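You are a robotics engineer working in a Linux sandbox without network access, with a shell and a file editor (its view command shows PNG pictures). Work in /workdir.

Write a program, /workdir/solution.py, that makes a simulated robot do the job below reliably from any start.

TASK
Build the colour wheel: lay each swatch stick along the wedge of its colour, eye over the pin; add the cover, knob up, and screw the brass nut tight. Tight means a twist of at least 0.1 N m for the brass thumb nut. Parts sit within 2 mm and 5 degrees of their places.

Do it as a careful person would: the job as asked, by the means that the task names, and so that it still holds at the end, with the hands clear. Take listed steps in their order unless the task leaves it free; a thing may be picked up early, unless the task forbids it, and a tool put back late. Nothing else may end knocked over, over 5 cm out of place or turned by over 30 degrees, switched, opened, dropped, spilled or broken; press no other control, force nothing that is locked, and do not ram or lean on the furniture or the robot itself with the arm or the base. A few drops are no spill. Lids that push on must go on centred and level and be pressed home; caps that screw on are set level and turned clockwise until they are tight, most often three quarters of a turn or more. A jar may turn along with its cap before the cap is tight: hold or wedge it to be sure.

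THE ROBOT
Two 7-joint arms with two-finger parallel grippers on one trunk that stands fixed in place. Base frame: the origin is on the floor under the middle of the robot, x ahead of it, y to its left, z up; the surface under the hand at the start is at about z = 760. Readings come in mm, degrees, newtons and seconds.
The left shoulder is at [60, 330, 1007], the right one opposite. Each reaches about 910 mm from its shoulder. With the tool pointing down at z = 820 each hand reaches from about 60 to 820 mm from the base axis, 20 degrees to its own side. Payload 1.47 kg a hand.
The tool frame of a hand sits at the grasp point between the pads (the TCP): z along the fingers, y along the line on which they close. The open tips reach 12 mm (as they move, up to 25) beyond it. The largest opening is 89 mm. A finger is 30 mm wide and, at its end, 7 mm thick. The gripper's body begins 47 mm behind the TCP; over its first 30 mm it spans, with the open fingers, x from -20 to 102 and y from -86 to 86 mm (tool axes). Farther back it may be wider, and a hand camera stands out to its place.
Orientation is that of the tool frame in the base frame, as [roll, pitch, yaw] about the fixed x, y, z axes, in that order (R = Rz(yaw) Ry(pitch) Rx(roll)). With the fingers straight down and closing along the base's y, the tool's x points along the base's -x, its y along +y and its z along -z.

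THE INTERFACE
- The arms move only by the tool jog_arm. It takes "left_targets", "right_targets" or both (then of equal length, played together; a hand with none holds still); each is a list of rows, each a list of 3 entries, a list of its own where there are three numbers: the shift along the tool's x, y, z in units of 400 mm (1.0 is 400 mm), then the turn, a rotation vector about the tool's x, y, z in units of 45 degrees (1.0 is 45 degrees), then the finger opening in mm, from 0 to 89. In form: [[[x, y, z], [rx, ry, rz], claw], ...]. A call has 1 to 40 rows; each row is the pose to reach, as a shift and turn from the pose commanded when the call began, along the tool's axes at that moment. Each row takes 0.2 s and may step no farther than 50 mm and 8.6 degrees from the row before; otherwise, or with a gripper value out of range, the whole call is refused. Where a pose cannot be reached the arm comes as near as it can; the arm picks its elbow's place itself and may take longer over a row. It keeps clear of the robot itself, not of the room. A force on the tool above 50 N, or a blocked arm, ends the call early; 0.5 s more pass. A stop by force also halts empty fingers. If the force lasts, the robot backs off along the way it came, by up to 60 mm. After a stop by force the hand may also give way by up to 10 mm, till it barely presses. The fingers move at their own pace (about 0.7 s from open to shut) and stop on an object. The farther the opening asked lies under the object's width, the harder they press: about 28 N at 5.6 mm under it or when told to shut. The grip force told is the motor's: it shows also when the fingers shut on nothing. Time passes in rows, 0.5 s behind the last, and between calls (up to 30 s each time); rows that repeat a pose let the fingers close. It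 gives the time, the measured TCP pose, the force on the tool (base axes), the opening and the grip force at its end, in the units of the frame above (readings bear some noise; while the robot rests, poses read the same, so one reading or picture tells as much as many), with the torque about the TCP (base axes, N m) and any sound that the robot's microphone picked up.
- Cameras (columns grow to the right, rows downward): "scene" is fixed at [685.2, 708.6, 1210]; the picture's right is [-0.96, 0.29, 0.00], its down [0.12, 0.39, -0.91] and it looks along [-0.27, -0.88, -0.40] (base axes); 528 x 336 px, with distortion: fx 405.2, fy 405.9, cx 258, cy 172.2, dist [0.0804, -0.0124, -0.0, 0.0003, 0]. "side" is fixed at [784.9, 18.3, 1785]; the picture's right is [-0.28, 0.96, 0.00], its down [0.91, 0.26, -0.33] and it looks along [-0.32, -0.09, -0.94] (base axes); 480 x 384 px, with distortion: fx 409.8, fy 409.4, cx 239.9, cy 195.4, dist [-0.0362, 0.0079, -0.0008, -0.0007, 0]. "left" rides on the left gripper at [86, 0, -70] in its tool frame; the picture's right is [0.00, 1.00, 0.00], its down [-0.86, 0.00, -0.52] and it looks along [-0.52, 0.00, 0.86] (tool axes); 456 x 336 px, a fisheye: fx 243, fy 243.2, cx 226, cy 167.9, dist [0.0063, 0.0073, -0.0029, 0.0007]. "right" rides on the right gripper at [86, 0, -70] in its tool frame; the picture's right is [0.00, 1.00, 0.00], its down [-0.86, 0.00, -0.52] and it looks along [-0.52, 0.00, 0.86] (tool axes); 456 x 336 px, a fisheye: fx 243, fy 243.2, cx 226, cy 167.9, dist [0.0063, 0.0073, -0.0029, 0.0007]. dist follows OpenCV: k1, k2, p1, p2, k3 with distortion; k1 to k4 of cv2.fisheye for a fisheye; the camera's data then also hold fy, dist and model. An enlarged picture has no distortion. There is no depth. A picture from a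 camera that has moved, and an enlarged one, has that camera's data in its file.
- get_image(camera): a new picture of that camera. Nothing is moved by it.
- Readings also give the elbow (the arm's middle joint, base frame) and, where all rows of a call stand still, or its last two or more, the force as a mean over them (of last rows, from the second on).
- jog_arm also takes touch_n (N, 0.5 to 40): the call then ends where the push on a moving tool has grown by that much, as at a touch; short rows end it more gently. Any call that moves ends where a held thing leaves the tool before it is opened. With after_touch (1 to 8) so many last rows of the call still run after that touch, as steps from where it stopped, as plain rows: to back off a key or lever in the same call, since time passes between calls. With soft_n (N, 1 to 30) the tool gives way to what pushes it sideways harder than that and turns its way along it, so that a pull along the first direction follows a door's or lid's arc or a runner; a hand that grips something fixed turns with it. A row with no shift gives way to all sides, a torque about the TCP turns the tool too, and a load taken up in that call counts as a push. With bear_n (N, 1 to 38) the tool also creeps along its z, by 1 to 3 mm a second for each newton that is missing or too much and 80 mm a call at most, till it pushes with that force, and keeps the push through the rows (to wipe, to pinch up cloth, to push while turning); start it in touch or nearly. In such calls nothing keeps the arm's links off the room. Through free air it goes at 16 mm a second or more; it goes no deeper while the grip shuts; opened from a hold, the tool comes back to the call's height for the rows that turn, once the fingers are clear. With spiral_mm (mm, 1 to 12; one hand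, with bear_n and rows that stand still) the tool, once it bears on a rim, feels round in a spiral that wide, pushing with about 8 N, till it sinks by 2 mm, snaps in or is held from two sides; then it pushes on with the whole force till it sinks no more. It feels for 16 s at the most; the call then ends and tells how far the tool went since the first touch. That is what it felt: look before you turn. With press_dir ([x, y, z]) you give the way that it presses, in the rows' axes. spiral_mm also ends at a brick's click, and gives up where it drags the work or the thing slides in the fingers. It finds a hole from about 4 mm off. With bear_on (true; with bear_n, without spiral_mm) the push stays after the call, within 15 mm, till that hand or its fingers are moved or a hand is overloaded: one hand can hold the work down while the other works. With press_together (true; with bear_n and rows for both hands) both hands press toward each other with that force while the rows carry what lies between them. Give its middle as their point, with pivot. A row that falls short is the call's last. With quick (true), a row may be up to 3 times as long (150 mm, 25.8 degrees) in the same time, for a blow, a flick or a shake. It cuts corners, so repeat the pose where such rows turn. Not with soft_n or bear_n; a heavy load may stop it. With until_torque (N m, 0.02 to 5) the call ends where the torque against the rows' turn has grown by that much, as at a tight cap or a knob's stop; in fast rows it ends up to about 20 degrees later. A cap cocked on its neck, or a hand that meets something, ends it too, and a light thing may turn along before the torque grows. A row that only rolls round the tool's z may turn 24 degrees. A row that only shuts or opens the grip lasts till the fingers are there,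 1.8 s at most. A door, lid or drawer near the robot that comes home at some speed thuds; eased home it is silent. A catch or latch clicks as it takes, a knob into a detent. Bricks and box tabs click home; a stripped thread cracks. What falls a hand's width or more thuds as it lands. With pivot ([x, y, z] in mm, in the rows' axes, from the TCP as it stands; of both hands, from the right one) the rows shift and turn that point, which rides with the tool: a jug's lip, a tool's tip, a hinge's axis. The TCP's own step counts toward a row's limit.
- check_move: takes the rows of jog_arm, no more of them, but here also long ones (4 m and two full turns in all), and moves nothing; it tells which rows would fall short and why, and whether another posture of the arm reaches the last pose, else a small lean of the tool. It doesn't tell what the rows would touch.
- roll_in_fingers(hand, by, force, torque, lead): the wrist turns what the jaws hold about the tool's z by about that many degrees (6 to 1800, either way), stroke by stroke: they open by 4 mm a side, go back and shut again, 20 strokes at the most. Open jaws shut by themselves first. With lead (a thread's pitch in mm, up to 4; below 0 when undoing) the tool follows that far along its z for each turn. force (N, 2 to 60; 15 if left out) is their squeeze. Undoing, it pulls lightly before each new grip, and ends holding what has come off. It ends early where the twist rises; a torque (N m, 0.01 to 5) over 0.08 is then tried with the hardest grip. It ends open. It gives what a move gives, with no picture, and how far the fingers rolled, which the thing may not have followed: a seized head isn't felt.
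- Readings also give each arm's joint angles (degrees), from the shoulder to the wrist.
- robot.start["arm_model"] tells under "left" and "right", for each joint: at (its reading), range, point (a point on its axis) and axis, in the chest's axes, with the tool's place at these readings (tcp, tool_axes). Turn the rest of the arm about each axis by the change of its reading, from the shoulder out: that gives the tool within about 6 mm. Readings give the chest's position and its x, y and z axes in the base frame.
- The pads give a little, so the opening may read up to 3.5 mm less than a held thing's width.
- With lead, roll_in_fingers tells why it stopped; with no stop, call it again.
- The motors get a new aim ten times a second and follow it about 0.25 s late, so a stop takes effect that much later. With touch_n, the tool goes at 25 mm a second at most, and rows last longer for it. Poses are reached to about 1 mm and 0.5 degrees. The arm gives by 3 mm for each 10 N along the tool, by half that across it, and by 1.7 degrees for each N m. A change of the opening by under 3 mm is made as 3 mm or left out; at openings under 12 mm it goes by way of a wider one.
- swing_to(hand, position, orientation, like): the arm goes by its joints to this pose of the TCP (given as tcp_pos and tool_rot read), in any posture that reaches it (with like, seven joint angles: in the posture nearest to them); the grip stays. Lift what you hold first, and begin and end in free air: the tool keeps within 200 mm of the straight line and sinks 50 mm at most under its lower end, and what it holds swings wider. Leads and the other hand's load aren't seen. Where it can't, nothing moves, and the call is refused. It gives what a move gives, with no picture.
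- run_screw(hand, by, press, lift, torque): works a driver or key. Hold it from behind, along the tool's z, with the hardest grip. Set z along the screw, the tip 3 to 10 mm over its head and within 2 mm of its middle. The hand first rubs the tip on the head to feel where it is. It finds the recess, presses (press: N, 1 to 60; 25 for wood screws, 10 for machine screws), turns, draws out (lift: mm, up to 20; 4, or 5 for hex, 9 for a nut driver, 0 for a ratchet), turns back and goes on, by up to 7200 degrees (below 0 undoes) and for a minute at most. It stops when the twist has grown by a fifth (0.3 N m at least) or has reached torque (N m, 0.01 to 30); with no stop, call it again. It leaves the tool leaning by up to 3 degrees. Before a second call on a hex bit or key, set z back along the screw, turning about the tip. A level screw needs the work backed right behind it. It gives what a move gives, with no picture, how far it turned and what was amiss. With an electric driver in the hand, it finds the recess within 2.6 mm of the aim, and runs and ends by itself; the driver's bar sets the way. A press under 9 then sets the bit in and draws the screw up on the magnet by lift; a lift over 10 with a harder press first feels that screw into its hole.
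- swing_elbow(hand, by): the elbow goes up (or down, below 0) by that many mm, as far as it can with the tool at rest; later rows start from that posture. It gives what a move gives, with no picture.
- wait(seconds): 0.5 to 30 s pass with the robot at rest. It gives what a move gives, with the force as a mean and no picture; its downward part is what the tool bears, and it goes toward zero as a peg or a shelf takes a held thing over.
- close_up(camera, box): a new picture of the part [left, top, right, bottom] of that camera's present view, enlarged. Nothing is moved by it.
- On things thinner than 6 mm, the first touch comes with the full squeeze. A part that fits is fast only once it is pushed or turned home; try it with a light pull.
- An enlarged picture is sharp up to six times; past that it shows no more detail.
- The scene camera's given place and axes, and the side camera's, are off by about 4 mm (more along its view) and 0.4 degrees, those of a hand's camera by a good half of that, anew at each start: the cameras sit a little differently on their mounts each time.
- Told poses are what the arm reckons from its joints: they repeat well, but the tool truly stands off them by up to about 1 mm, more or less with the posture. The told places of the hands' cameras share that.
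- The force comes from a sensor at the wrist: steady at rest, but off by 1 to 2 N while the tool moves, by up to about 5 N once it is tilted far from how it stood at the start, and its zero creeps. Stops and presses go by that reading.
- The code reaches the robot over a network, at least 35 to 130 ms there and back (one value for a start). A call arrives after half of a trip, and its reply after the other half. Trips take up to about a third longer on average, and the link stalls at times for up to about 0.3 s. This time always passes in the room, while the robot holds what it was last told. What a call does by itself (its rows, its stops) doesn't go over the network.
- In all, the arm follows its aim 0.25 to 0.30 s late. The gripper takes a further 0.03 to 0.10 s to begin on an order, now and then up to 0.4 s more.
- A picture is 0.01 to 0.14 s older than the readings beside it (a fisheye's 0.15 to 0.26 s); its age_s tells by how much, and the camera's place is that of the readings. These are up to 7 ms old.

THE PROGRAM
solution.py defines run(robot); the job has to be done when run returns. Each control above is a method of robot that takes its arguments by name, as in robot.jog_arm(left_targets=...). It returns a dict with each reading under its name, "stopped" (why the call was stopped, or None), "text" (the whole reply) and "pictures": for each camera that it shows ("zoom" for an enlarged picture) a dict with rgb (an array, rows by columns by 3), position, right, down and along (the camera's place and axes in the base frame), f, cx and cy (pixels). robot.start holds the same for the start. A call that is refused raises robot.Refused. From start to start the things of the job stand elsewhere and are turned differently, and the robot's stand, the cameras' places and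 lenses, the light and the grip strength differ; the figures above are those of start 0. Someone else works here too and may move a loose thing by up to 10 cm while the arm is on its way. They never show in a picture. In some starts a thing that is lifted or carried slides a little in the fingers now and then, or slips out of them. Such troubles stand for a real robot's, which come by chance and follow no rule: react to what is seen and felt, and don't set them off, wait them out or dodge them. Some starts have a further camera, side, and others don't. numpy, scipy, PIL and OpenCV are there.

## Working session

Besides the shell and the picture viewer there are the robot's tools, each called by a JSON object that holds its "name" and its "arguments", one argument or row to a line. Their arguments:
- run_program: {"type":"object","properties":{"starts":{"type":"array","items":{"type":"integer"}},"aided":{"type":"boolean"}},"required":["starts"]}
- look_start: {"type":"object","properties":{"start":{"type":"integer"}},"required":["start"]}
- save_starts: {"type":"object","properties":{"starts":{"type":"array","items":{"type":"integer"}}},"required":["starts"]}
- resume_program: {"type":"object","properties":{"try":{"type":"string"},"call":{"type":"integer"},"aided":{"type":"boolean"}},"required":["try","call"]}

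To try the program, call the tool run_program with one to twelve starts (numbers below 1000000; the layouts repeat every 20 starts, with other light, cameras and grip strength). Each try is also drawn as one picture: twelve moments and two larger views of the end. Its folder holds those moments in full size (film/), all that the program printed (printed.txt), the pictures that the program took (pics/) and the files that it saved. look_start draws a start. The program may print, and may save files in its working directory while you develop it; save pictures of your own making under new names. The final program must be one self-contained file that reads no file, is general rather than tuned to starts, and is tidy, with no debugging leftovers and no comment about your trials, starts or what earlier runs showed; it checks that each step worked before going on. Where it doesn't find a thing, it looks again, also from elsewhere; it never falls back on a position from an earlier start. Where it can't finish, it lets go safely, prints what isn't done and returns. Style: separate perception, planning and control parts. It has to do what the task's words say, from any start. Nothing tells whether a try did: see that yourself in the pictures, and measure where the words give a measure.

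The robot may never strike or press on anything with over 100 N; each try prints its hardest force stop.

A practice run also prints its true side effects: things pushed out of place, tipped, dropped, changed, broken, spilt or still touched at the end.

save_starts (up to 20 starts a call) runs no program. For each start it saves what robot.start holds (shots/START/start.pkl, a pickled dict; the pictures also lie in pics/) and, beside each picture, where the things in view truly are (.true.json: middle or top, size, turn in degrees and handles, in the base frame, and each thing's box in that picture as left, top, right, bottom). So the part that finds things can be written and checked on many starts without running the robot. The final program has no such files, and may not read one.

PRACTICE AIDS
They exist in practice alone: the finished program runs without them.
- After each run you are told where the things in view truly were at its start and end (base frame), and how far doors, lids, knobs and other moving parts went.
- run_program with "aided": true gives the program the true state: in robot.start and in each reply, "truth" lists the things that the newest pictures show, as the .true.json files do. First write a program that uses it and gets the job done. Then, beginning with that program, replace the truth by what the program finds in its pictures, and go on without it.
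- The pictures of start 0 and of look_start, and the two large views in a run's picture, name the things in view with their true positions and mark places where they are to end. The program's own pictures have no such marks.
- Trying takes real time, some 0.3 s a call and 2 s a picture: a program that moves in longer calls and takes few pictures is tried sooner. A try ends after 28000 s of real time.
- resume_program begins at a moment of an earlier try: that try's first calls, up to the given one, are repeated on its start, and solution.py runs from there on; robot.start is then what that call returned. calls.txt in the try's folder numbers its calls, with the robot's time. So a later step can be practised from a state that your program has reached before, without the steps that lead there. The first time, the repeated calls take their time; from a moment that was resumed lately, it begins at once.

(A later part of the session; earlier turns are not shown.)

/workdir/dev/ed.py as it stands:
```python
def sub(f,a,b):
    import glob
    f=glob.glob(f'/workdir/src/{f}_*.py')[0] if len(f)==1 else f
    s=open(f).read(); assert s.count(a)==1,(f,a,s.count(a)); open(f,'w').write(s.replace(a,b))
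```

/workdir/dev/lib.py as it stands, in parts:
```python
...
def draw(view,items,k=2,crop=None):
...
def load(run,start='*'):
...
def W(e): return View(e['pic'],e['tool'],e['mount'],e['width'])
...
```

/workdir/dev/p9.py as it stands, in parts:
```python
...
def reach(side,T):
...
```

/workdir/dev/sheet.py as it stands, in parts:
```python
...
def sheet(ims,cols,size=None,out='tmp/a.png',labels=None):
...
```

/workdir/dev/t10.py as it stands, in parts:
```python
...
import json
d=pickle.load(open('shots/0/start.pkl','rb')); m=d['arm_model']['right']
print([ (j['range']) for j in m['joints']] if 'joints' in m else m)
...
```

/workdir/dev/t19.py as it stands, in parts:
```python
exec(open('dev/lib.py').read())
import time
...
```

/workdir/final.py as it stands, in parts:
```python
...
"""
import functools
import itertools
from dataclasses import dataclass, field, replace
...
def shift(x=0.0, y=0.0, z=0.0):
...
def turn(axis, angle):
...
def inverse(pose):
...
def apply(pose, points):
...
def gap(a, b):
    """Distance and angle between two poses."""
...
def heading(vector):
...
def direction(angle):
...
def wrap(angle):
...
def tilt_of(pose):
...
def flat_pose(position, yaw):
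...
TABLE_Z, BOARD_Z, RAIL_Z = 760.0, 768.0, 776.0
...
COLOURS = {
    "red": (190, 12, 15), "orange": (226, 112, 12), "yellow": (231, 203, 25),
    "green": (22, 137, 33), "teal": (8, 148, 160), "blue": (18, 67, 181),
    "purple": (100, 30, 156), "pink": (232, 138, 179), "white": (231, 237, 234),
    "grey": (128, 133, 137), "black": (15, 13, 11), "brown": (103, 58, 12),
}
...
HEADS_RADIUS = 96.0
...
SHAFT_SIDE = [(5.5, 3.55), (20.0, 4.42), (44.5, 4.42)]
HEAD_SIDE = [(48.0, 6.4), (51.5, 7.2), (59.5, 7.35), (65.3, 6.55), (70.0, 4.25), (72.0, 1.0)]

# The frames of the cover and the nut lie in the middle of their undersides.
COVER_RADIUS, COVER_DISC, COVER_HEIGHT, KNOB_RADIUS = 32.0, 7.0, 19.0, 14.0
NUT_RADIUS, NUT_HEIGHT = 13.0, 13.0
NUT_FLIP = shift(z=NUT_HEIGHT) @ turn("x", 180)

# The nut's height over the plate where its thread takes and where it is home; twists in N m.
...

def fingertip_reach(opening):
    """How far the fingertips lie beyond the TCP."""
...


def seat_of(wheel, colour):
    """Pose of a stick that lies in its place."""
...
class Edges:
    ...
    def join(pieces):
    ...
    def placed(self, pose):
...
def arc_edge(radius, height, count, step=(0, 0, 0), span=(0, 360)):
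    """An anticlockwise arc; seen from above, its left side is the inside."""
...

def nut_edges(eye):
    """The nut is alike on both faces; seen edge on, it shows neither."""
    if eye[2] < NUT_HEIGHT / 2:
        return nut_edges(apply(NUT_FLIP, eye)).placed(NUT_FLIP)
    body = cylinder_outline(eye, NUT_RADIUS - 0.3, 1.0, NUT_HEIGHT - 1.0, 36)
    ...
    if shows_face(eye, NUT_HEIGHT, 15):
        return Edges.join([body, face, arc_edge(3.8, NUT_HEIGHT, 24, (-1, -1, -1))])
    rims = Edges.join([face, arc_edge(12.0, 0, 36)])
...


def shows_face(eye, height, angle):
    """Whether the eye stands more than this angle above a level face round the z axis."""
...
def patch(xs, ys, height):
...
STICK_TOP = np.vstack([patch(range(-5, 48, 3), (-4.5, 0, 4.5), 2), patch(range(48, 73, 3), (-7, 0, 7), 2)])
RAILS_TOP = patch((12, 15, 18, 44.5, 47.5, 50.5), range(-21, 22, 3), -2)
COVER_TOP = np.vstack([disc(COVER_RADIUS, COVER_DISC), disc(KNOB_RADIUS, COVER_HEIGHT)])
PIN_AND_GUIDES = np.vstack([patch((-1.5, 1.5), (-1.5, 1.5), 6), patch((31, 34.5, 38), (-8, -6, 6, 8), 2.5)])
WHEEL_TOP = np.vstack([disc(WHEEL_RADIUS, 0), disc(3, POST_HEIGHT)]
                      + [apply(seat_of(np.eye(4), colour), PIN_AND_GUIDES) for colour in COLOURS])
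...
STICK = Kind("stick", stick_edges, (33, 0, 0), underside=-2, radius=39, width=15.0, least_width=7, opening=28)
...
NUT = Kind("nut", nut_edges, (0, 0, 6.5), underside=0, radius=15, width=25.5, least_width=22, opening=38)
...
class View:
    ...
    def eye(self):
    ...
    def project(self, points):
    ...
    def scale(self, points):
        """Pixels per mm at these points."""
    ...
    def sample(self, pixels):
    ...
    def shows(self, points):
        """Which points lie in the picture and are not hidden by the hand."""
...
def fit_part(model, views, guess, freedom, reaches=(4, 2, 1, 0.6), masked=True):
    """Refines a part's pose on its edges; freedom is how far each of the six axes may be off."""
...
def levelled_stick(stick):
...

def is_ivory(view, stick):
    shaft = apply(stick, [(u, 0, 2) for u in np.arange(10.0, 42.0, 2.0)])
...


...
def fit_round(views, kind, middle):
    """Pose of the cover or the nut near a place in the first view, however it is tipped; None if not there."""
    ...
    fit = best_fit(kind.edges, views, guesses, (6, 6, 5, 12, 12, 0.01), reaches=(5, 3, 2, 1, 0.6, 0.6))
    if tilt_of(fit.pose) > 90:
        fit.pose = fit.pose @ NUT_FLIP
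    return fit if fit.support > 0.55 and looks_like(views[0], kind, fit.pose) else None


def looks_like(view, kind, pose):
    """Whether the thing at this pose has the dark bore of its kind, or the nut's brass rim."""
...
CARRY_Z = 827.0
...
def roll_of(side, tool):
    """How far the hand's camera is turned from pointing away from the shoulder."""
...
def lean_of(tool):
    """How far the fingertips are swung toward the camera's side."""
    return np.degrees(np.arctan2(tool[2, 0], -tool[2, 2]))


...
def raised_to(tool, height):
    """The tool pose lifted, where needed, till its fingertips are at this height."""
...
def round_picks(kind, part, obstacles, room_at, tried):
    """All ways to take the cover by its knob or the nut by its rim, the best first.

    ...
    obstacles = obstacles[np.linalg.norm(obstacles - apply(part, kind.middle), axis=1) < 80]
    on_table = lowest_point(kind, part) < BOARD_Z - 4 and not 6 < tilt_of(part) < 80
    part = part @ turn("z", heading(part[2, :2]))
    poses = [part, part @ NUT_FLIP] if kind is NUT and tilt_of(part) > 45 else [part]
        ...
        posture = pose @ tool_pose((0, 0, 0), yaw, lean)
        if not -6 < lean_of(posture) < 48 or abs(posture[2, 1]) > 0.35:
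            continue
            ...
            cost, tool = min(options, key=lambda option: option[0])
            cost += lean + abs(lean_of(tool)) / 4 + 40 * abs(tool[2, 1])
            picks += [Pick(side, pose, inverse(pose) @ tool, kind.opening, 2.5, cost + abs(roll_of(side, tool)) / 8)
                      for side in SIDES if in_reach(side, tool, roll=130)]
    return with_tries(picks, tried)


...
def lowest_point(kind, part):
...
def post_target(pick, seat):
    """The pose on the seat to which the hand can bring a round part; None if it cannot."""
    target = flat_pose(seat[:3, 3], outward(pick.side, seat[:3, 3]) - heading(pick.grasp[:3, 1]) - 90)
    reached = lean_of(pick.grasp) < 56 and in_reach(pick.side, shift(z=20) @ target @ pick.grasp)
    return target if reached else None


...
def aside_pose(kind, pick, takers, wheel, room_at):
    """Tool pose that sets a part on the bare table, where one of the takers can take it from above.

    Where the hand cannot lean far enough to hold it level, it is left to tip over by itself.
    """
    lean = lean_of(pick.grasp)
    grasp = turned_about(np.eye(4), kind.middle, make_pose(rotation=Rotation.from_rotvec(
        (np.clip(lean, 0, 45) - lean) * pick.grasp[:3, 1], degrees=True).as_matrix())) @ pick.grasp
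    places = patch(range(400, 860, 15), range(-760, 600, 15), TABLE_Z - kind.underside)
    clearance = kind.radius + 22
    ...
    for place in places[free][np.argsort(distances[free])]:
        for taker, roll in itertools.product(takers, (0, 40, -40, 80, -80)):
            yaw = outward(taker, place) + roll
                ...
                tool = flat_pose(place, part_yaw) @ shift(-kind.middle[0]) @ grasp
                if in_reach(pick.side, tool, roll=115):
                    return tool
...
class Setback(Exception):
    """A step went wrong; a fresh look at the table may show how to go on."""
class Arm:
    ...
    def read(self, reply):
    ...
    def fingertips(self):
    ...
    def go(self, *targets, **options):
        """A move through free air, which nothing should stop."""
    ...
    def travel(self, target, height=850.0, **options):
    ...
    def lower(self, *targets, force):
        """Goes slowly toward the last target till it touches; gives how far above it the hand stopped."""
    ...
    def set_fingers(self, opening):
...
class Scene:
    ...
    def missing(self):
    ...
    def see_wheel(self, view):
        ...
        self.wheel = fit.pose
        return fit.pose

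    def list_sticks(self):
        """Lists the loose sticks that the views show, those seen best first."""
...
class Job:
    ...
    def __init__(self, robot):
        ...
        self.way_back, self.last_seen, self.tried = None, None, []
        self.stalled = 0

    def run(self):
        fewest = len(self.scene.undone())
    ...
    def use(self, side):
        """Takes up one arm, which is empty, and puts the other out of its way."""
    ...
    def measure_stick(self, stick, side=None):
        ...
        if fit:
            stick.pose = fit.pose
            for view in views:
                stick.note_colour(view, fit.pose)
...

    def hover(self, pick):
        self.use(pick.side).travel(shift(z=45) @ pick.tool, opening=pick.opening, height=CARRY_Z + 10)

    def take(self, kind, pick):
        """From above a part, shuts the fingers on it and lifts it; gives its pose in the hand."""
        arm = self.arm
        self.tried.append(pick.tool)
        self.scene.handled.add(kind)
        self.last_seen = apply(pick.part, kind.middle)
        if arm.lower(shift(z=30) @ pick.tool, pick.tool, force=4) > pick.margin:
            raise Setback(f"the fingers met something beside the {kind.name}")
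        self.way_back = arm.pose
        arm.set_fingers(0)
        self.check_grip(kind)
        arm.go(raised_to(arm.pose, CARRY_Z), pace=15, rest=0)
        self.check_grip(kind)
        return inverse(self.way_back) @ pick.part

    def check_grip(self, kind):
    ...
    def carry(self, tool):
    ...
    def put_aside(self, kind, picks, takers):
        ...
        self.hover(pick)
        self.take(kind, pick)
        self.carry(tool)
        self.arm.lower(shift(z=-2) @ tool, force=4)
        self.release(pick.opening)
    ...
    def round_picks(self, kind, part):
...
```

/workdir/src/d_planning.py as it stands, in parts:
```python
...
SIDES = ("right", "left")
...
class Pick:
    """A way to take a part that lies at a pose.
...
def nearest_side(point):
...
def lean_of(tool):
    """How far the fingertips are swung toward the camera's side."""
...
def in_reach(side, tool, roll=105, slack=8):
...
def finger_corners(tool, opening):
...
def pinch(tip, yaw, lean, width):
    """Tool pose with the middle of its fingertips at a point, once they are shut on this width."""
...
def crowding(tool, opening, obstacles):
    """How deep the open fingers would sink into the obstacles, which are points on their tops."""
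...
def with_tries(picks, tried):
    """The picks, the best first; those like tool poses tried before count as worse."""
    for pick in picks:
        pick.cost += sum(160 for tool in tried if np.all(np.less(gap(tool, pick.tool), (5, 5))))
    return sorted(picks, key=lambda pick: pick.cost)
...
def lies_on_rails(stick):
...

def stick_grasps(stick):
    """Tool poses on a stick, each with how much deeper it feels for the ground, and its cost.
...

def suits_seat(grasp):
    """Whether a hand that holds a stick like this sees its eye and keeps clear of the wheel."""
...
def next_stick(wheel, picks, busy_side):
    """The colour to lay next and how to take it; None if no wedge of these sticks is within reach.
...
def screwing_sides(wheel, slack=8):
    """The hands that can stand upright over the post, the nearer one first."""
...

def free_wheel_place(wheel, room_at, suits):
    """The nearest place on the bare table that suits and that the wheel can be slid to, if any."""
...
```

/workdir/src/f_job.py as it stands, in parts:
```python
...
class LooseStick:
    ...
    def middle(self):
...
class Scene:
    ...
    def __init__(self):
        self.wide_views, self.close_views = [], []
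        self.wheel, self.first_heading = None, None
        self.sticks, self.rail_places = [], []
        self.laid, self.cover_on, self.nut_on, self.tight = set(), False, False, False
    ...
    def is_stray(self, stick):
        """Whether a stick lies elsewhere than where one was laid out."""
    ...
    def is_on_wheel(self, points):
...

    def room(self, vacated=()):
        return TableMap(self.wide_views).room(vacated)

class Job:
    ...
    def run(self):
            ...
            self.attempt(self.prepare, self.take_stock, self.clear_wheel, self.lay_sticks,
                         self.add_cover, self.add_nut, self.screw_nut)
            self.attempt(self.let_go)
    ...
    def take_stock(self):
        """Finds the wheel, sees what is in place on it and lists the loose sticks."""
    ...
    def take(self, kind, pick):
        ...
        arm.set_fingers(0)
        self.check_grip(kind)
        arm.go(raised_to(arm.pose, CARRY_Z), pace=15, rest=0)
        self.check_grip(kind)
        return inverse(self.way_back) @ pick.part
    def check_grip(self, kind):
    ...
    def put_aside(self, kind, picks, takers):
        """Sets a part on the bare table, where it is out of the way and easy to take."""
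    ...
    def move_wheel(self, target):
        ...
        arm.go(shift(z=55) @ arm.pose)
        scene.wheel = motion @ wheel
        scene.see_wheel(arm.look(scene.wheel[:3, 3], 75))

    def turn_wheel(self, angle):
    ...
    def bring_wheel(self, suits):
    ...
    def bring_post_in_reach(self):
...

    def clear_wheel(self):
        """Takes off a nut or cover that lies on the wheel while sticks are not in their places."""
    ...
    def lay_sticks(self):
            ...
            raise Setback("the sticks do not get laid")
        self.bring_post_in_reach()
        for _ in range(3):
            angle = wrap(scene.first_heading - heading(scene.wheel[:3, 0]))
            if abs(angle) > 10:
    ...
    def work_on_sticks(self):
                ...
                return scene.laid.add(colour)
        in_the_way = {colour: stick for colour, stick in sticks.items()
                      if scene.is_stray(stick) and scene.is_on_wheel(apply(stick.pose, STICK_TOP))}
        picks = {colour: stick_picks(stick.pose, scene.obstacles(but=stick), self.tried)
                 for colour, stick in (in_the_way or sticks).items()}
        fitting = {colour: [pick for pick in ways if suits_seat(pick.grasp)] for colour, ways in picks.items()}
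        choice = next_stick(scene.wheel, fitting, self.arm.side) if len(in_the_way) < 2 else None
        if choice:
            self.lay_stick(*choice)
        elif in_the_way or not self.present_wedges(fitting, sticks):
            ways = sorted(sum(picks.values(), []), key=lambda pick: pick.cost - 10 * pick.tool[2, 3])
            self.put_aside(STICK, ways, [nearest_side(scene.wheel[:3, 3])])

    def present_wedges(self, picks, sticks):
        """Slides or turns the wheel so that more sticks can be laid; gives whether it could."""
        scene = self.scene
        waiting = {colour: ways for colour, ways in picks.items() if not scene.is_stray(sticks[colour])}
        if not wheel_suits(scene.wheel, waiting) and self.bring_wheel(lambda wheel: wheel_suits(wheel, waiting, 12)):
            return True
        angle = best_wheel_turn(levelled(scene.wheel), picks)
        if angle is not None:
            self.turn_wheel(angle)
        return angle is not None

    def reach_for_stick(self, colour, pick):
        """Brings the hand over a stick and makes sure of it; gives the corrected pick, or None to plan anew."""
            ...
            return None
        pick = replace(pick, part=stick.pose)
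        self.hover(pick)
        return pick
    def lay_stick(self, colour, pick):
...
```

View /workdir/tmp/a.png

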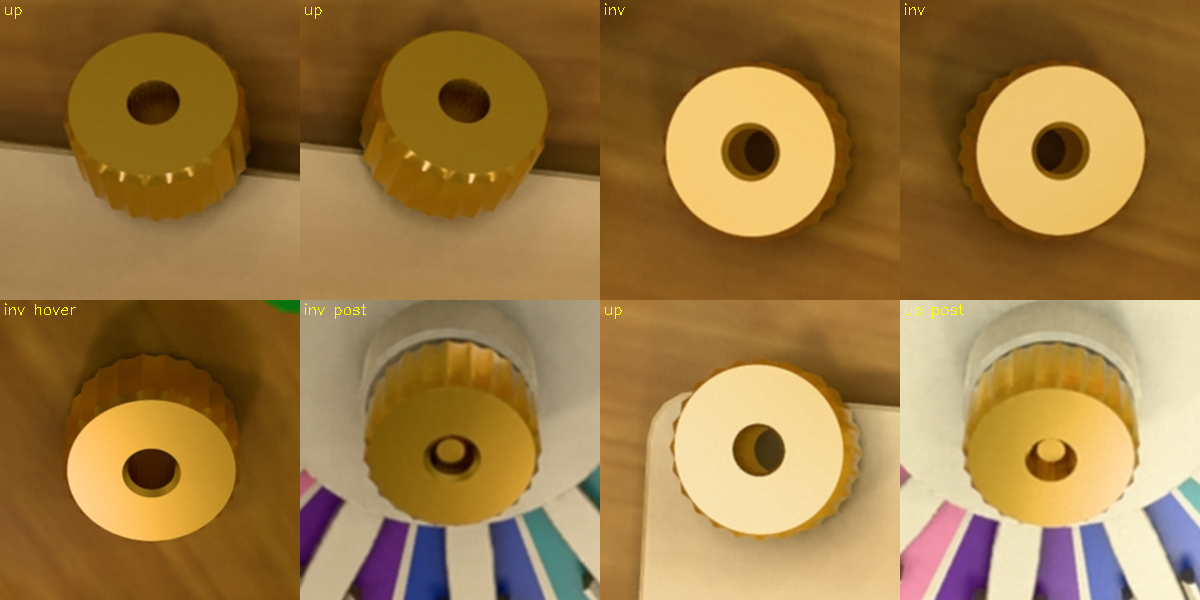

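```bash
cd /workdir && mkdir -p old/src_v2 && cp src/*.py old/src_v2/ && python - <<'E'
exec(open('dev/ed.py').read())
sub('b','''def fingertip_reach(opening):''','''# The pads end this far short of the fingertips.
PAD_INSET = 1.2


def fingertip_reach(opening):''')
sub('b','''RAILS_TOP = patch((12, 15, 18, 44.5, 47.5, 50.5), range(-21, 22, 3), -2)
''','''RAILS_TOP = patch((12, 15, 18, 44.5, 47.5, 50.5), range(-21, 22, 3), -2)
BOARD_TOP = patch(np.linspace(-82, 89, 30), np.linspace(-25.5, 25.5, 9), BOARD_Z - RAIL_Z - 2)
''')
sub('b','''HEAD_SIDE = [(48.0, 6.4), (51.5, 7.2), (59.5, 7.35), (65.3, 6.55), (70.0, 4.25), (72.0, 1.0)]
''','''HEAD_SIDE = [(48.0, 6.4), (51.5, 7.2), (59.5, 7.35), (65.3, 6.55), (70.0, 4.25), (72.0, 1.0)]
EYE_SIDE = [(-5.4, 0.0), (-4.0, 3.6), (-2.0, 5.0), (0.0, 5.4), (2.0, 5.0), (4.0, 3.6)]
''')
s=open('src/d_planning.py').read()
a=s.index('def stick_grasps(stick):'); b=s.index('def suits_seat(grasp):')
new='''def settled(stick):
    """A stick's measured pose, put right where it lies flat on the table or a board."""
    ends = apply(stick, [(0, 0, -2), (66, 0, -2)])[:, 2]
    for level in (TABLE_Z, BOARD_Z):
        if np.abs(ends - level).max() < 1.7:
            return shift(z=level - ends.mean()) @ levelled_stick(stick)
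    return stick


def pad_contact(grasp):
    """How wide a stick is between the pads, and how much of its edge they press below its middle.

    Pads that press only above the middle of the edge flick the stick away.
    """
    lengths = np.arange(-5.0, 72.0)
    widths = 2 * np.interp(lengths, *np.transpose(EYE_SIDE + SHAFT_SIDE + HEAD_SIDE))
    across, _, depth = apply(inverse(grasp), patch(lengths, [0], 0)).T
    below = fingertip_reach(STICK.width) - PAD_INSET - depth
    width = widths[(np.abs(across) < 17) & (below > -3)].max(initial=0)
    pressed = (np.abs(across) < 14.5) & (widths > width - 0.8)
    return width, np.clip(below[pressed], 0, 2).sum()


def rail_grasps(stick, obstacles):
    """Grasps of the head of a stick on the rails, each as tool pose, opening, margin and cost."""
    for depth, lean, cost in ((2.0, 15, 0), (1.5, 22, 60)):
        tool = stick @ pinch((55.5, 0, -depth), 180, lean, STICK.width)
        if lies_on_rails(stick) and crowding(tool, STICK.opening, obstacles) < 0.5:
            yield tool, STICK.opening, 2.0, cost


def fallen_grasps(stick, obstacles, boards):
    """Grasps of a stick that lies anyhow, each as tool pose, opening, margin and cost.

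    The fingers go as deep as they need and can. They stop short of other things, but feel for
    the table or a board.
    """
    spots = (-12, 0, 12, 20, 28, 48, 54, 60, 66)
    for spot, facing, lean in itertools.product(spots, (180, 0), range(-5, 31, 5)):
        deep = pinch(apply(stick, (spot, 0, -4.5)), heading(stick[:3, 0]) + facing, lean, STICK.width)
        width, options = pad_contact(inverse(stick) @ deep)[0], []
        for play, clearance, cost in ((13, 1.5, 0), (6, 1.5, 15), (6, 0.3, 40)):
            opening = width + play
            by_table = (TABLE_Z - finger_corners(deep, opening)[:, 2].min()) / -deep[2, 2]
            by_ground = max(by_table, crowding(deep, opening, boards))
            by_things = crowding(deep, opening, obstacles) + clearance
            tool = deep @ shift(z=-max(0.0, by_ground, by_things))
            pressed = pad_contact(inverse(stick) @ tool)[1]
            probe = 2.5 if by_ground > max(-1.0, by_things) else 0.0
            if pressed > 0.5:
                cost += 130 + abs(lean) + 100 / (pressed + 0.5)
                options.append((shift(z=-probe) @ tool, opening, probe + 2, cost))
        if options:
            yield min(options, key=lambda option: option[-1])


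def stick_picks(stick, obstacles, boards, tried):
    """The ways to take a stick, the best first."""
    def near(points):
        return points[np.all(np.abs(apply(inverse(stick), points) - STICK.middle) < (80, 45, 60), axis=1)]

    stick, obstacles, picks = settled(stick), near(obstacles), []
    for grasps in (rail_grasps(stick, obstacles), fallen_grasps(stick, obstacles, near(boards))):
        picks += with_tries([Pick(side, stick, inverse(stick) @ tool, *details) for tool, *details in grasps
                             for side in SIDES if in_reach(side, tool, roll=145)], tried)
        if picks and picks[0].cost < 100:
            break
    return sorted(picks, key=lambda pick: pick.cost)


'''
open('src/d_planning.py','w').write(s[:a]+new+s[b:])
sub('d','''np.less(gap(tool, pick.tool), (5, 5))''','''np.less(gap(tool, pick.tool), (10, 12))''')
sub('d','''def free_wheel_place(''','''def is_clear_of(wheel, stick):
    """Whether the wheel leaves the fingers room on both sides of a stick."""
    distances = np.hypot(*apply(inverse(wheel) @ stick, [(0, 0, 0), STICK.middle, (72, 0, 0)])[:, :2].T)
    return distances.min() > HEADS_RADIUS + 5 and distances[1] > HEADS_RADIUS + 36


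def free_wheel_place(''')
sub('f','''        self.wheel, self.first_heading = None, None
''','''        self.wheel, self.first_heading, self.slid = None, None, np.zeros(3)
''')
sub('f','''    def room(self, vacated=()):
        return TableMap''','''    def boards(self):
        """Points on the boards that carry the rails."""
        return np.vstack([np.empty((0, 3)), *(apply(place, BOARD_TOP) for place in self.rail_places)])

    def room(self, vacated=()):
        return TableMap''')
sub('f','''        self.check_grip(kind)
        return inverse(self.way_back) @ pick.part''','''        self.check_grip(kind)
        self.tried.pop()
        return inverse(self.way_back) @ pick.part''')
sub('f','''        scene.wheel = motion @ wheel
''','''        scene.wheel = motion @ wheel
        scene.slid += scene.wheel[:3, 3] - wheel[:3, 3]
''')
sub('f','''    def clear_wheel(self):''','''    def slide_wheel_back(self):
        """Undoes the slides of the wheel; till the nut is tight, only if the post stays within reach."""
        scene = self.scene
        home = shift(*-scene.slid) @ scene.wheel
        if np.linalg.norm(scene.slid) > 35 and (scene.tight or screwing_sides(home)):
            self.bring_wheel(lambda wheel: gap(wheel, home)[0] < 25 and (scene.tight or screwing_sides(wheel)))

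    def clear_wheel(self):''')
sub('f','''                         self.add_cover, self.add_nut, self.screw_nut)''','''                         self.add_cover, self.add_nut, self.screw_nut, self.slide_wheel_back)''')
sub('f','''        self.bring_post_in_reach()
        for _ in range(3):
            angle =''','''        self.slide_wheel_back()
        self.bring_post_in_reach()
        for _ in range(3):
            angle =''')
s=open('src/f_job.py').read()
a=s.index('        in_the_way = {colour'); b=s.index('    def present_wedges(')
new='''        in_the_way = {colour: stick for colour, stick in sticks.items()
                      if scene.is_stray(stick) and scene.is_on_wheel(apply(stick.pose, STICK_TOP))}
        picks = {colour: stick_picks(stick.pose, scene.obstacles(but=stick), scene.boards(), self.tried)
                 for colour, stick in (in_the_way or sticks).items()}
        fitting = {colour: [pick for pick in ways if suits_seat(pick.grasp)] for colour, ways in picks.items()}
        choice = next_stick(scene.wheel, fitting, self.arm.side) if len(in_the_way) < 2 else None
        if choice:
            self.lay_stick(*choice)
        elif in_the_way or not self.present_wedges(fitting, sticks):
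            ways = sorted(sum(picks.values(), []), key=lambda pick: pick.cost - 10 * pick.tool[2, 3])
            if (ways and ways[0].cost < 260) or not self.make_room([sticks[colour] for colour in picks]):
                self.put_aside(STICK, ways, [nearest_side(scene.wheel[:3, 3])])

    def make_room(self, sticks):
        """Slides the wheel away from a stick that has fallen beside it; gives whether it did."""
        scene = self.scene
        for stick in sticks:
            if apply(stick.pose, STICK_TOP)[:, 2].min() < RAIL_Z and not is_clear_of(scene.wheel, stick.pose):
                if self.bring_wheel(lambda wheel: is_clear_of(wheel, stick.pose) and screwing_sides(wheel)):
                    self.take_stock()
                    return True
        return False

'''
open('src/f_job.py','w').write(s[:a]+new+s[b:])
sub('f','''        pick = replace(pick, part=stick.pose)
''','''        pick = replace(pick, part=settled(stick.pose))
''')
E
cat > dev/t20.py <<'E'
exec(open('dev/lib.py').read())
import time
wheel=flat_pose((580,-66,780),10)
obs=np.vstack([apply(wheel,WHEEL_TOP)]+[apply(seat_of(wheel,c),STICK_TOP) for c in list(COLOURS)[1:]])
none=np.empty((0,3))
def rep(name,st):
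    t=time.time(); p=stick_picks(st,obs,none,[]); t=time.time()-t
    print(name,len(p),'fit',sum(suits_seat(q.grasp) for q in p),'t %.2f'%t)
    f=[q for q in p if suits_seat(q.grasp)]
    for q in p[:2]+f[:1]: print('   ',q.side,'lean %.0f/%.0f'%(lean_of(q.grasp),lean_of(q.tool)),'face %.0f'%q.grasp[0,0],apply(q.grasp,(0,0,25.3)).round(1),'open %.0f'%q.opening,q.margin,'cost %.0f'%q.cost)
rep('flat',flat_pose((560,-300,762.5),170))
rep('far',flat_pose((830,-100,762.5),190))
rep('beside',flat_pose((540,-66-120,762),0))
rep('lean',flat_pose((580,-66-58,786),-90)@turn('y',20))
rep('lean2',flat_pose((580,-66-125,763),90)@turn('y',-24))
rep('top',flat_pose((560,-66-50,786.5),0))
rep('top2',flat_pose((580,-66-30,788),-75)@turn('y',3))
E
python dev/t20.py
```

```text
flat 36 fit 4 t 0.12
    right lean 0/0 face -1 [28.   0.  -4.5] open 22 4.5 cost 134
    right lean 0/0 face -1 [20.   0.  -4.5] open 22 4.5 cost 136
    right lean 0/0 face -1 [60.   0.  -4.6] open 28 4.5 cost 139
far 9 fit 0 t 0.12
    right lean 10/10 face -1 [48.9  0.  -2. ] open 28 4.5 cost 194
    right lean 20/20 face -1 [22.8  0.   0.6] open 22 4.5 cost 211
beside 8 fit 0 t 0.12
    right lean 30/30 face 1 [48.3 -0.   2.9] open 28 4.5 cost 225
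    left lean 30/30 face 1 [48.3 -0.   2.9] open 28 4.5 cost 225
lean 18 fit 4 t 0.13
    right lean -20/0 face -1 [60.   0.  -4.5] open 28 2.0 cost 134
    right lean 20/-0 face 1 [60.  -0.  -4.5] open 28 2.0 cost 134
    right lean -15/5 face -1 [66.3  0.  -4.9] open 28 4.5 cost 139
lean2 63 fit 20 t 0.37
    right lean 24/0 face -1 [13.9  0.  -0.2] open 24 2.0 cost 135
    right lean -24/-0 face 1 [13.9 -0.  -0.2] open 24 2.0 cost 135
    right lean 24/0 face -1 [50.8  0.   1.9] open 28 2.0 cost 152
top 47 fit 2 t 0.11
    left lean 0/0 face -1 [28.   0.  -1.7] open 15 2.0 cost 177
    right lean 0/0 face 1 [28.  -0.  -1.7] open 15 2.0 cost 177
    left lean -5/-5 face -1 [65.6  0.  -0.4] open 21 2.0 cost 240
top2 33 fit 0 t 0.08
    right lean -3/-0 face -1 [27.9  0.  -1.8] open 15 2.0 cost 176
    right lean 3/0 face 1 [27.9  0.  -1.8] open 15 2.0 cost 176
```

```bash
cd /workdir && python - <<'E'
exec(open('dev/ed.py').read())
s=open('src/d_planning.py').read()
a=s.index('def settled(stick):'); b=s.index('def pad_contact(')
body=s[a:b]
open('src/d_planning.py','w').write(s[:a]+s[b:])
sub('c','def is_ivory(view, stick):',body+'def is_ivory(view, stick):')
sub('d','stick, obstacles, picks = settled(stick), near(obstacles), []','obstacles, picks = near(obstacles), []')
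sub('d','(1.5, 22, 60)','(1.5, 22, 45)')
sub('f','part=settled(stick.pose))','part=stick.pose)')
sub('f','''            stick.pose = fit.pose
''','''            stick.pose = settled(fit.pose)
''')
sub('f','''[pick for pick in ways if suits_seat(pick.grasp)] for colour, ways in picks.items()}''','''[pick for pick in ways if pick.cost < ways[0].cost + 50 and suits_seat(pick.grasp)]
                   for colour, ways in picks.items()}''')
sub('f','ways[0].cost < 260','ways[0].cost < 190')
E
cat > dev/t21.py <<'E'
exec(open('dev/lib.py').read())
def bore_radius(view, nut):
    radii = np.arange(2.6, 5.6, 0.05)
    spokes = radii[:, None] * direction(np.arange(0.0, 360.0, 7.5))[:, None] + [0, 0, NUT_HEIGHT]
    colours = view.sample(view.project(apply(nut, spokes)))
    steps = np.linalg.norm(ndimage.gaussian_filter1d(colours, 2, axis=1, order=1), axis=2)
    strong = (steps == ndimage.maximum_filter1d(steps, 7, axis=1)) & (steps > 0.3 * steps.max(axis=1, keepdims=True))
    found = np.where(strong, radii, 0).max(axis=1)
    return np.median(found.reshape(2, -1).mean(axis=0))
import glob
for d in sorted(glob.glob('runs/01[89]_start*')+glob.glob('runs/020_start*')):
    try: L=pickle.load(open(d+'/log.pkl','rb'))
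    except Exception: continue
    out=[]
    for i,e in enumerate(L):
        f=[p for k,p in e['fits'] if k=='nut']
        if f and e['width']>60: out.append('%d:%.2f(%d,%s)'%(i,bore_radius(W(e),f[-1]),tilt_of(f[-1]),e['truth'].get('brass thumb nut',{}).get('tilt')))
    print(d,' '.join(out))
E
python dev/t21.py
```

```text
runs/018_start1 82:3.75(23,23) 83:3.75(23,23)
runs/018_start18 95:3.75(31,30) 96:3.72(31,30)
runs/018_start19 135:3.75(1,0) 136:3.72(1,0)
runs/018_start4 100:3.72(29,29) 101:3.70(29,29) 109:3.72(29,29) 110:3.72(29,29) 118:3.72(29,29) 119:3.72(29,29) 127:3.72(29,29) 128:3.72(29,29)
runs/018_start5 98:3.70(0,0) 99:3.72(0,0)
runs/019_start0 
runs/019_start10 
runs/019_start12 
runs/019_start13 
runs/019_start15 258:3.75(31,32) 259:3.72(31,32) 268:4.20(0,180) 269:4.20(0,180)
runs/019_start4 
runs/019_start7 
runs/019_start8 
runs/020_start20 100:3.70(0,0) 101:3.70(0,0)
runs/020_start22 98:3.75(3,0) 99:3.74(3,0)
runs/020_start23 88:3.75(2,0) 89:3.80(2,0)
runs/020_start26 97:3.72(1,0) 98:3.72(1,0)
runs/020_start27 85:3.75(0,0) 86:3.75(0,0)
runs/020_start29 89:3.75(23,22) 90:3.75(23,22)
runs/020_start31 89:3.75(0,0) 90:3.75(0,0)
runs/020_start32 80:3.75(0,0) 81:3.75(0,0)
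```

```bash
cd /workdir && python - <<'E'
exec(open('dev/ed.py').read())
sub('b','''NUT_RADIUS, NUT_HEIGHT = 13.0, 13.0
''','''NUT_RADIUS, NUT_HEIGHT = 13.0, 13.0
NUT_TOP_BORE, NUT_BOTTOM_BORE = 3.75, 4.2
''')
sub('b','''def nut_edges(eye):
    """The nut is alike on both faces; seen edge on, it shows neither."""
    if eye[2] < NUT_HEIGHT / 2:
        return nut_edges(apply(NUT_FLIP, eye)).placed(NUT_FLIP)''','''def nut_edges(eye, bore=NUT_TOP_BORE):
    """The nut's faces differ only in the mouth of the bore; seen edge on, it shows neither."""
    if eye[2] < NUT_HEIGHT / 2:
        return nut_edges(apply(NUT_FLIP, eye), NUT_BOTTOM_BORE).placed(NUT_FLIP)''')
sub('b','arc_edge(3.8, NUT_HEIGHT, 24, (-1, -1, -1))','arc_edge(bore, NUT_HEIGHT, 24, (-1, -1, -1))')
sub('c','''    if tilt_of(fit.pose) > 90:
        fit.pose = fit.pose @ NUT_FLIP
    return fit if fit.support > 0.55 and looks_like(views[0], kind, fit.pose) else None
''','''    facing = fit.pose @ NUT_FLIP if tilt_of(fit.pose) > 90 else fit.pose
    if kind is NUT:
        upright = facing @ NUT_FLIP if shows_underside(views[0], facing) else facing
        fit = fit_part(kind.edges, views, upright, (2, 2, 2, 4, 4, 0.01), reaches=(1, 0.6))
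    return fit if fit.support > 0.55 and looks_like(views[0], kind, facing) else None


def shows_underside(view, nut):
    """Whether the upper face of a nut at this pose has the wide mouth of its underside."""
    radii = np.arange(2.6, 5.6, 0.05)
    spokes = radii[:, None] * direction(np.arange(0.0, 360.0, 7.5))[:, None] + [0, 0, NUT_HEIGHT]
    colours = view.sample(view.project(apply(nut, spokes)))
    steps = np.linalg.norm(ndimage.gaussian_filter1d(colours, 2, axis=1, order=1), axis=2)
    edges = (steps == ndimage.maximum_filter1d(steps, 7, axis=1)) & (steps > 0.3 * steps.max(axis=1, keepdims=True))
    mouth = np.median(np.where(edges, radii, 0).max(axis=1).reshape(2, -1).mean(axis=0))
    return shows_face(apply(inverse(nut), view.eye), NUT_HEIGHT, 35) and 2 * mouth > NUT_TOP_BORE + NUT_BOTTOM_BORE
''')
sub('d','''    on_table = lowest_point(kind, part) < BOARD_Z - 4 and not 6 < tilt_of(part) < 80
''','''    on_table = lowest_point(kind, part) < BOARD_Z - 4 and not 6 < min(tilt_of(part), 180 - tilt_of(part)) < 80
''')
sub('d','if not -6 < lean_of(posture) < 48 or','if not -6 < lean_of(posture) < 56 or')
sub('d','''            cost += lean + abs(lean_of(tool)) / 4 + 40 * abs(tool[2, 1])
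            picks += [Pick(side, pose, inverse(pose) @ tool, kind.opening, 2.5, cost + abs(roll_of(side, tool)) / 8)
''','''            grasp = inverse(part) @ tool
            cost += max(lean_of(grasp), -3 * lean_of(grasp)) + abs(lean_of(tool)) / 4 + 40 * abs(tool[2, 1])
            picks += [Pick(side, part, grasp, kind.opening, 2.5, cost + abs(roll_of(side, tool)) / 8)
''')
sub('d','reached = lean_of(pick.grasp) < 56 and','reached = -1 < lean_of(pick.grasp) < 56 and')
sub('d','''    Where the hand cannot lean far enough to hold it level, it is left to tip over by itself.
    """
    lean = lean_of(pick.grasp)
''','''    Where the hand cannot lean far enough to hold it level, it is left to tip over by itself.
    A nut that is upside down is stood on its rim, facing across the taker's way.
    """
    lean = lean_of(pick.grasp)
    new_lean, rolls = (-20, (85, -85)) if lean < -60 else (np.clip(lean, 0, 45), (0, 40, -40, 80, -80))
''')
sub('d','(np.clip(lean, 0, 45) - lean) * pick.grasp','(new_lean - lean) * pick.grasp')
sub('d','itertools.product(takers, (0, 40, -40, 80, -80))','itertools.product(takers, rolls)')
sub('f','''                    if fit:
                        return fit.pose
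''','''                    if fit:
                        on_rim = kind is NUT and abs(fit.pose[2, 2]) < 0.5
                        return fit.pose @ NUT_FLIP if on_rim and fit.pose[:3, 2] @ self.left_facing < 0 else fit.pose
''')
sub('f','''        self.take(kind, pick)
        self.carry(tool)
''','''        self.left_facing = (tool @ self.take(kind, pick))[:3, 2]
        self.carry(tool)
''')
sub('f','''        self.stalled = 0

''','''        self.left_facing = np.zeros(3)
        self.stalled = 0

''')
sub('f','''        for _ in range(3):
            if scene.missing() or (kind''','''        for _ in range(4):
            if scene.missing() or (kind''')
E
cat > dev/t22.py <<'E'
exec(open('dev/lib.py').read())
import time
L=load(19,15)
fit=fit_round([W(L[268]),W(L[269])],NUT,np.array([504,-200,766.])); print(fit.support,tilt_of(fit.pose),apply(fit.pose,NUT.middle))
wheel=flat_pose((650,-60,780),10)
obs=np.vstack([apply(wheel,WHEEL_TOP)])
room=lambda p: np.full(np.asarray(p).shape[:-1],50.)
part=fit.pose
for step in range(3):
    p=round_picks(NUT,part,obs,room,[])
    q=p[0]; print(len(p),q.side,'lean %.0f/%.0f'%(lean_of(q.grasp),lean_of(q.tool)),'roll %.0f'%roll_of(q.side,q.tool),apply(q.grasp,(0,0,25.3)).round(1),q.cost, post_target(q,wheel) is not None)
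    t=aside_pose(NUT,q,['right'],wheel,room); n=t@inverse(q.grasp); print('  aside',t[:3,3],'lean %.0f roll %.0f'%(lean_of(t),roll_of(q.side,t)),'tilt',tilt_of(n),n[:3,2])
    mid=apply(n,NUT.middle)
    if tilt_of(n)>63: part=flat_pose((*mid[:2],773),heading(n[:3,2]))@turn('y',90)@shift(z=-6.5)
    else: part=flat_pose((*mid[:2],760),0)
E
python dev/t22.py; grep -h -o -E "'[a-z]+': \(\[[0-9., -]+\], -?[0-9.]+, (8[0-9]|9[0-9])\)" runs/019_start*/trace.txt | sort | uniq -c; grep -l -E "'[a-z]+': \(\[[0-9., -]+\], -?[0-9.]+, (8[0-9]|9[0-9])\)" runs/019_start*/trace.txt
```

```text
0.7610163408307925 179.86714797060537 [ 504.09 -200.72  764.98]
528 left lean 180/0 roll 2 [ 0.  0. 11.] 184.32487211289472 False
  aside [ 536.1  -164.82  781.21] lean 45 roll 80 tilt 134.9999999999999 [ 0.67  0.23 -0.71]
33 right lean 85/-5 roll 0 [-4.5  0.   6.1] 86.75000000000001 False
  aside [ 536.1  -164.82  781.21] lean 45 roll 0 tilt 39.999999999999986 [0.61 0.21 0.77]
530 right lean 0/0 roll 1 [ 0. -0.  2.] 4.10829459926182 True
  aside [ 550.  -160.   787.3] lean 0 roll 0 tilt 1.2074182697257333e-06 [-0.  0.  1.]
      4 'brown': ([685.0, -291.0, 7.0], 167.0, 90)
      1 'yellow': ([538.0, -198.0, 767.0], 161.0, 90)
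      1 'yellow': ([538.0, -200.0, 767.0], 157.0, 90)
runs/019_start0/trace.txt
runs/019_start4/trace.txt
```

```bash
cd /workdir && python - <<'E'
exec(open('dev/ed.py').read())
sub('d','''    """How far the fingertips are swung toward the camera's side."""
    return np.degrees(np.arctan2(tool[2, 0], -tool[2, 2]))''','''    """How far the fingertips are swung toward the camera's side, from -240 to 120."""
    return wrap(np.degrees(np.arctan2(tool[2, 0], -tool[2, 2])) + 60) - 60''')
E
python dev/t22.py; grep -n -E "yellow': \(\[538" runs/019_start4/trace.txt | cut -c1-100; python - <<'E'
exec(open('dev/lib.py').read())
L=load(19,4)
idx=[i for i,e in enumerate(L) if e['truth'].get('yellow swatch stick',{}).get('tilt')==90]
P=np.array([538,-199,767.])
idx=[i for i in idx if W(L[i]).shows(P[None])[0]]
print([(i,round(float(W(L[i]).scale(P)),1)) for i in idx])
ii=idx[:8]
sheet([draw(W(L[i]),[],k=2,crop=(P,60)) for i in ii],4,300,labels=[str(i) for i in ii])
E
```

```text
0.7610163408307925 179.86714797060537 [ 504.09 -200.72  764.98]
528 left lean -125/55 roll 3 [ 5.8 -4.8 -1.7] 404.1855831967874 False
  aside [515.68 -85.08 785.1 ] lean -20 roll -11 tilt 104.99999999999996 [-0.56  0.79 -0.26]
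45 right lean 85/-5 roll 92 [-4.5  0.   6.1] 98.30083224301615 False
  aside [507.02 -91.91 781.21] lean 45 roll 0 tilt 40.000000000000014 [0.57 0.3  0.77]
575 right lean 0/0 roll 2 [ 0. -0.  2.] 4.244980877758136 True
  aside [520.  -85.  787.3] lean 0 roll 0 tilt 0.0 [ 0. -0.  1.]
[]Traceback (most recent call last):
  File "<stdin>", line 8, in <module>
  File "/workdir/dev/sheet.py", line 19, in sheet
    cv2.imwrite(out,np.vstack([np.hstack(o[i:i+cols]) for i in range(0,len(o),cols)]))
                    ~~~~~~~~~^^^^^^^^^^^^^^^^^^^^^^^^^^^^^^^^^^^^^^^^^^^^^^^^^^^^^^^^
    return _nx.concatenate(arrs, 0, dtype=dtype, casting=casting)
           ~~~~~~~~~~~~~~~^^^^^^^^^^^^^^^^^^^^^^^^^^^^^^^^^^^^^^^
ValueError: need at least one array to concatenate
```

View /workdir/tmp/a.png

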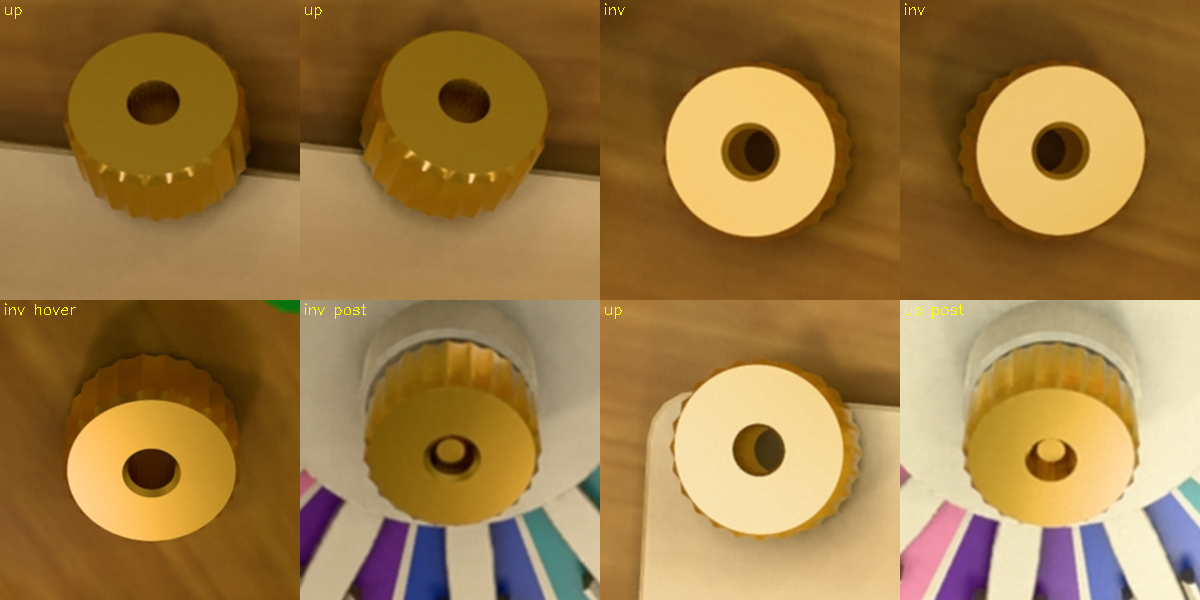

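```bash
cd /workdir && python - <<'E'
exec(open('dev/ed.py').read())
sub('d','if in_reach(pick.side, tool, roll=115):','if in_reach(pick.side, tool, roll=115, slack=20):')
sub('a','import functools\n','import contextlib\nimport functools\n')
sub('f','''    def hover(self, pick):
        self.use(pick.side).travel(shift(z=45) @ pick.tool, opening=pick.opening, height=CARRY_Z + 10)
''','''    @contextlib.contextmanager
    def trying(self, pick):
        """Keeps a pick in mind if it ends in a setback, so that another is tried next time."""
        self.tried.append(pick.tool)
        yield
        self.tried.pop()

    def hover(self, pick):
        with self.trying(pick):
            self.use(pick.side).travel(shift(z=45) @ pick.tool, opening=pick.opening, height=CARRY_Z + 10)
''')
sub('f','''        self.tried.append(pick.tool)
        self.scene.handled.add(kind)''','''        self.scene.handled.add(kind)''')
sub('f','''        if arm.lower(shift(z=30) @ pick.tool, pick.tool, force=4) > pick.margin:
            raise Setback(f"the fingers met something beside the {kind.name}")
        self.way_back = arm.pose
        arm.set_fingers(0)
        self.check_grip(kind)
        arm.go(raised_to(arm.pose, CARRY_Z), pace=15, rest=0)
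        self.check_grip(kind)
        self.tried.pop()
''','''        with self.trying(pick):
            if arm.lower(shift(z=30) @ pick.tool, pick.tool, force=4) > pick.margin:
                raise Setback(f"the fingers met something beside the {kind.name}")
            self.way_back = arm.pose
            arm.set_fingers(0)
            self.check_grip(kind)
            arm.go(raised_to(arm.pose, CARRY_Z), pace=15, rest=0)
            self.check_grip(kind)
''')
exec(open('dev/lib.py').read())
import pickle
print([j['range'] for j in pickle.load(open('shots/0/start.pkl','rb'))['arm_model']['right']['joints']] if 0 else '')
L=load(19,0)
idx=[i for i,e in enumerate(L) if e['truth'].get('yellow swatch stick',{}).get('tilt')==90]
P=np.array([538,-199,767.])
idx=[i for i in idx if W(L[i]).shows(P[None])[0]]
print([(i,round(float(W(L[i]).scale(P)),1)) for i in idx])
ii=idx[:4]+[i for i in idx[4:] if W(L[i]).scale(P)>1.4][:4]
sheet([draw(W(L[i]),[],k=2,crop=(P,60)) for i in ii],4,300,labels=[str(i) for i in ii])
E
```

```text
[(56, 0.7), (57, 0.7), (58, 0.7), (59, 1.9), (60, 1.9), (61, 1.9), (64, 3.5), (65, 3.3), (66, 0.7), (67, 0.7), (68, 0.8), (69, 0.8), (74, 1.8), (77, 2.0), (78, 1.9), (81, 3.3), (82, 3.1), (86, 2.8), (87, 3.6), (88, 3.8), (89, 3.2), (97, 0.7), (98, 0.7), (100, 0.7), (101, 1.9), (102, 1.9), (103, 1.9), (104, 3.4), (105, 3.3), (110, 0.7), (112, 0.7), (113, 0.7), (114, 0.8), (115, 0.8), (116, 1.8), (117, 1.8), (118, 1.9), (119, 1.9), (123, 3.4), (124, 3.3)]
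```

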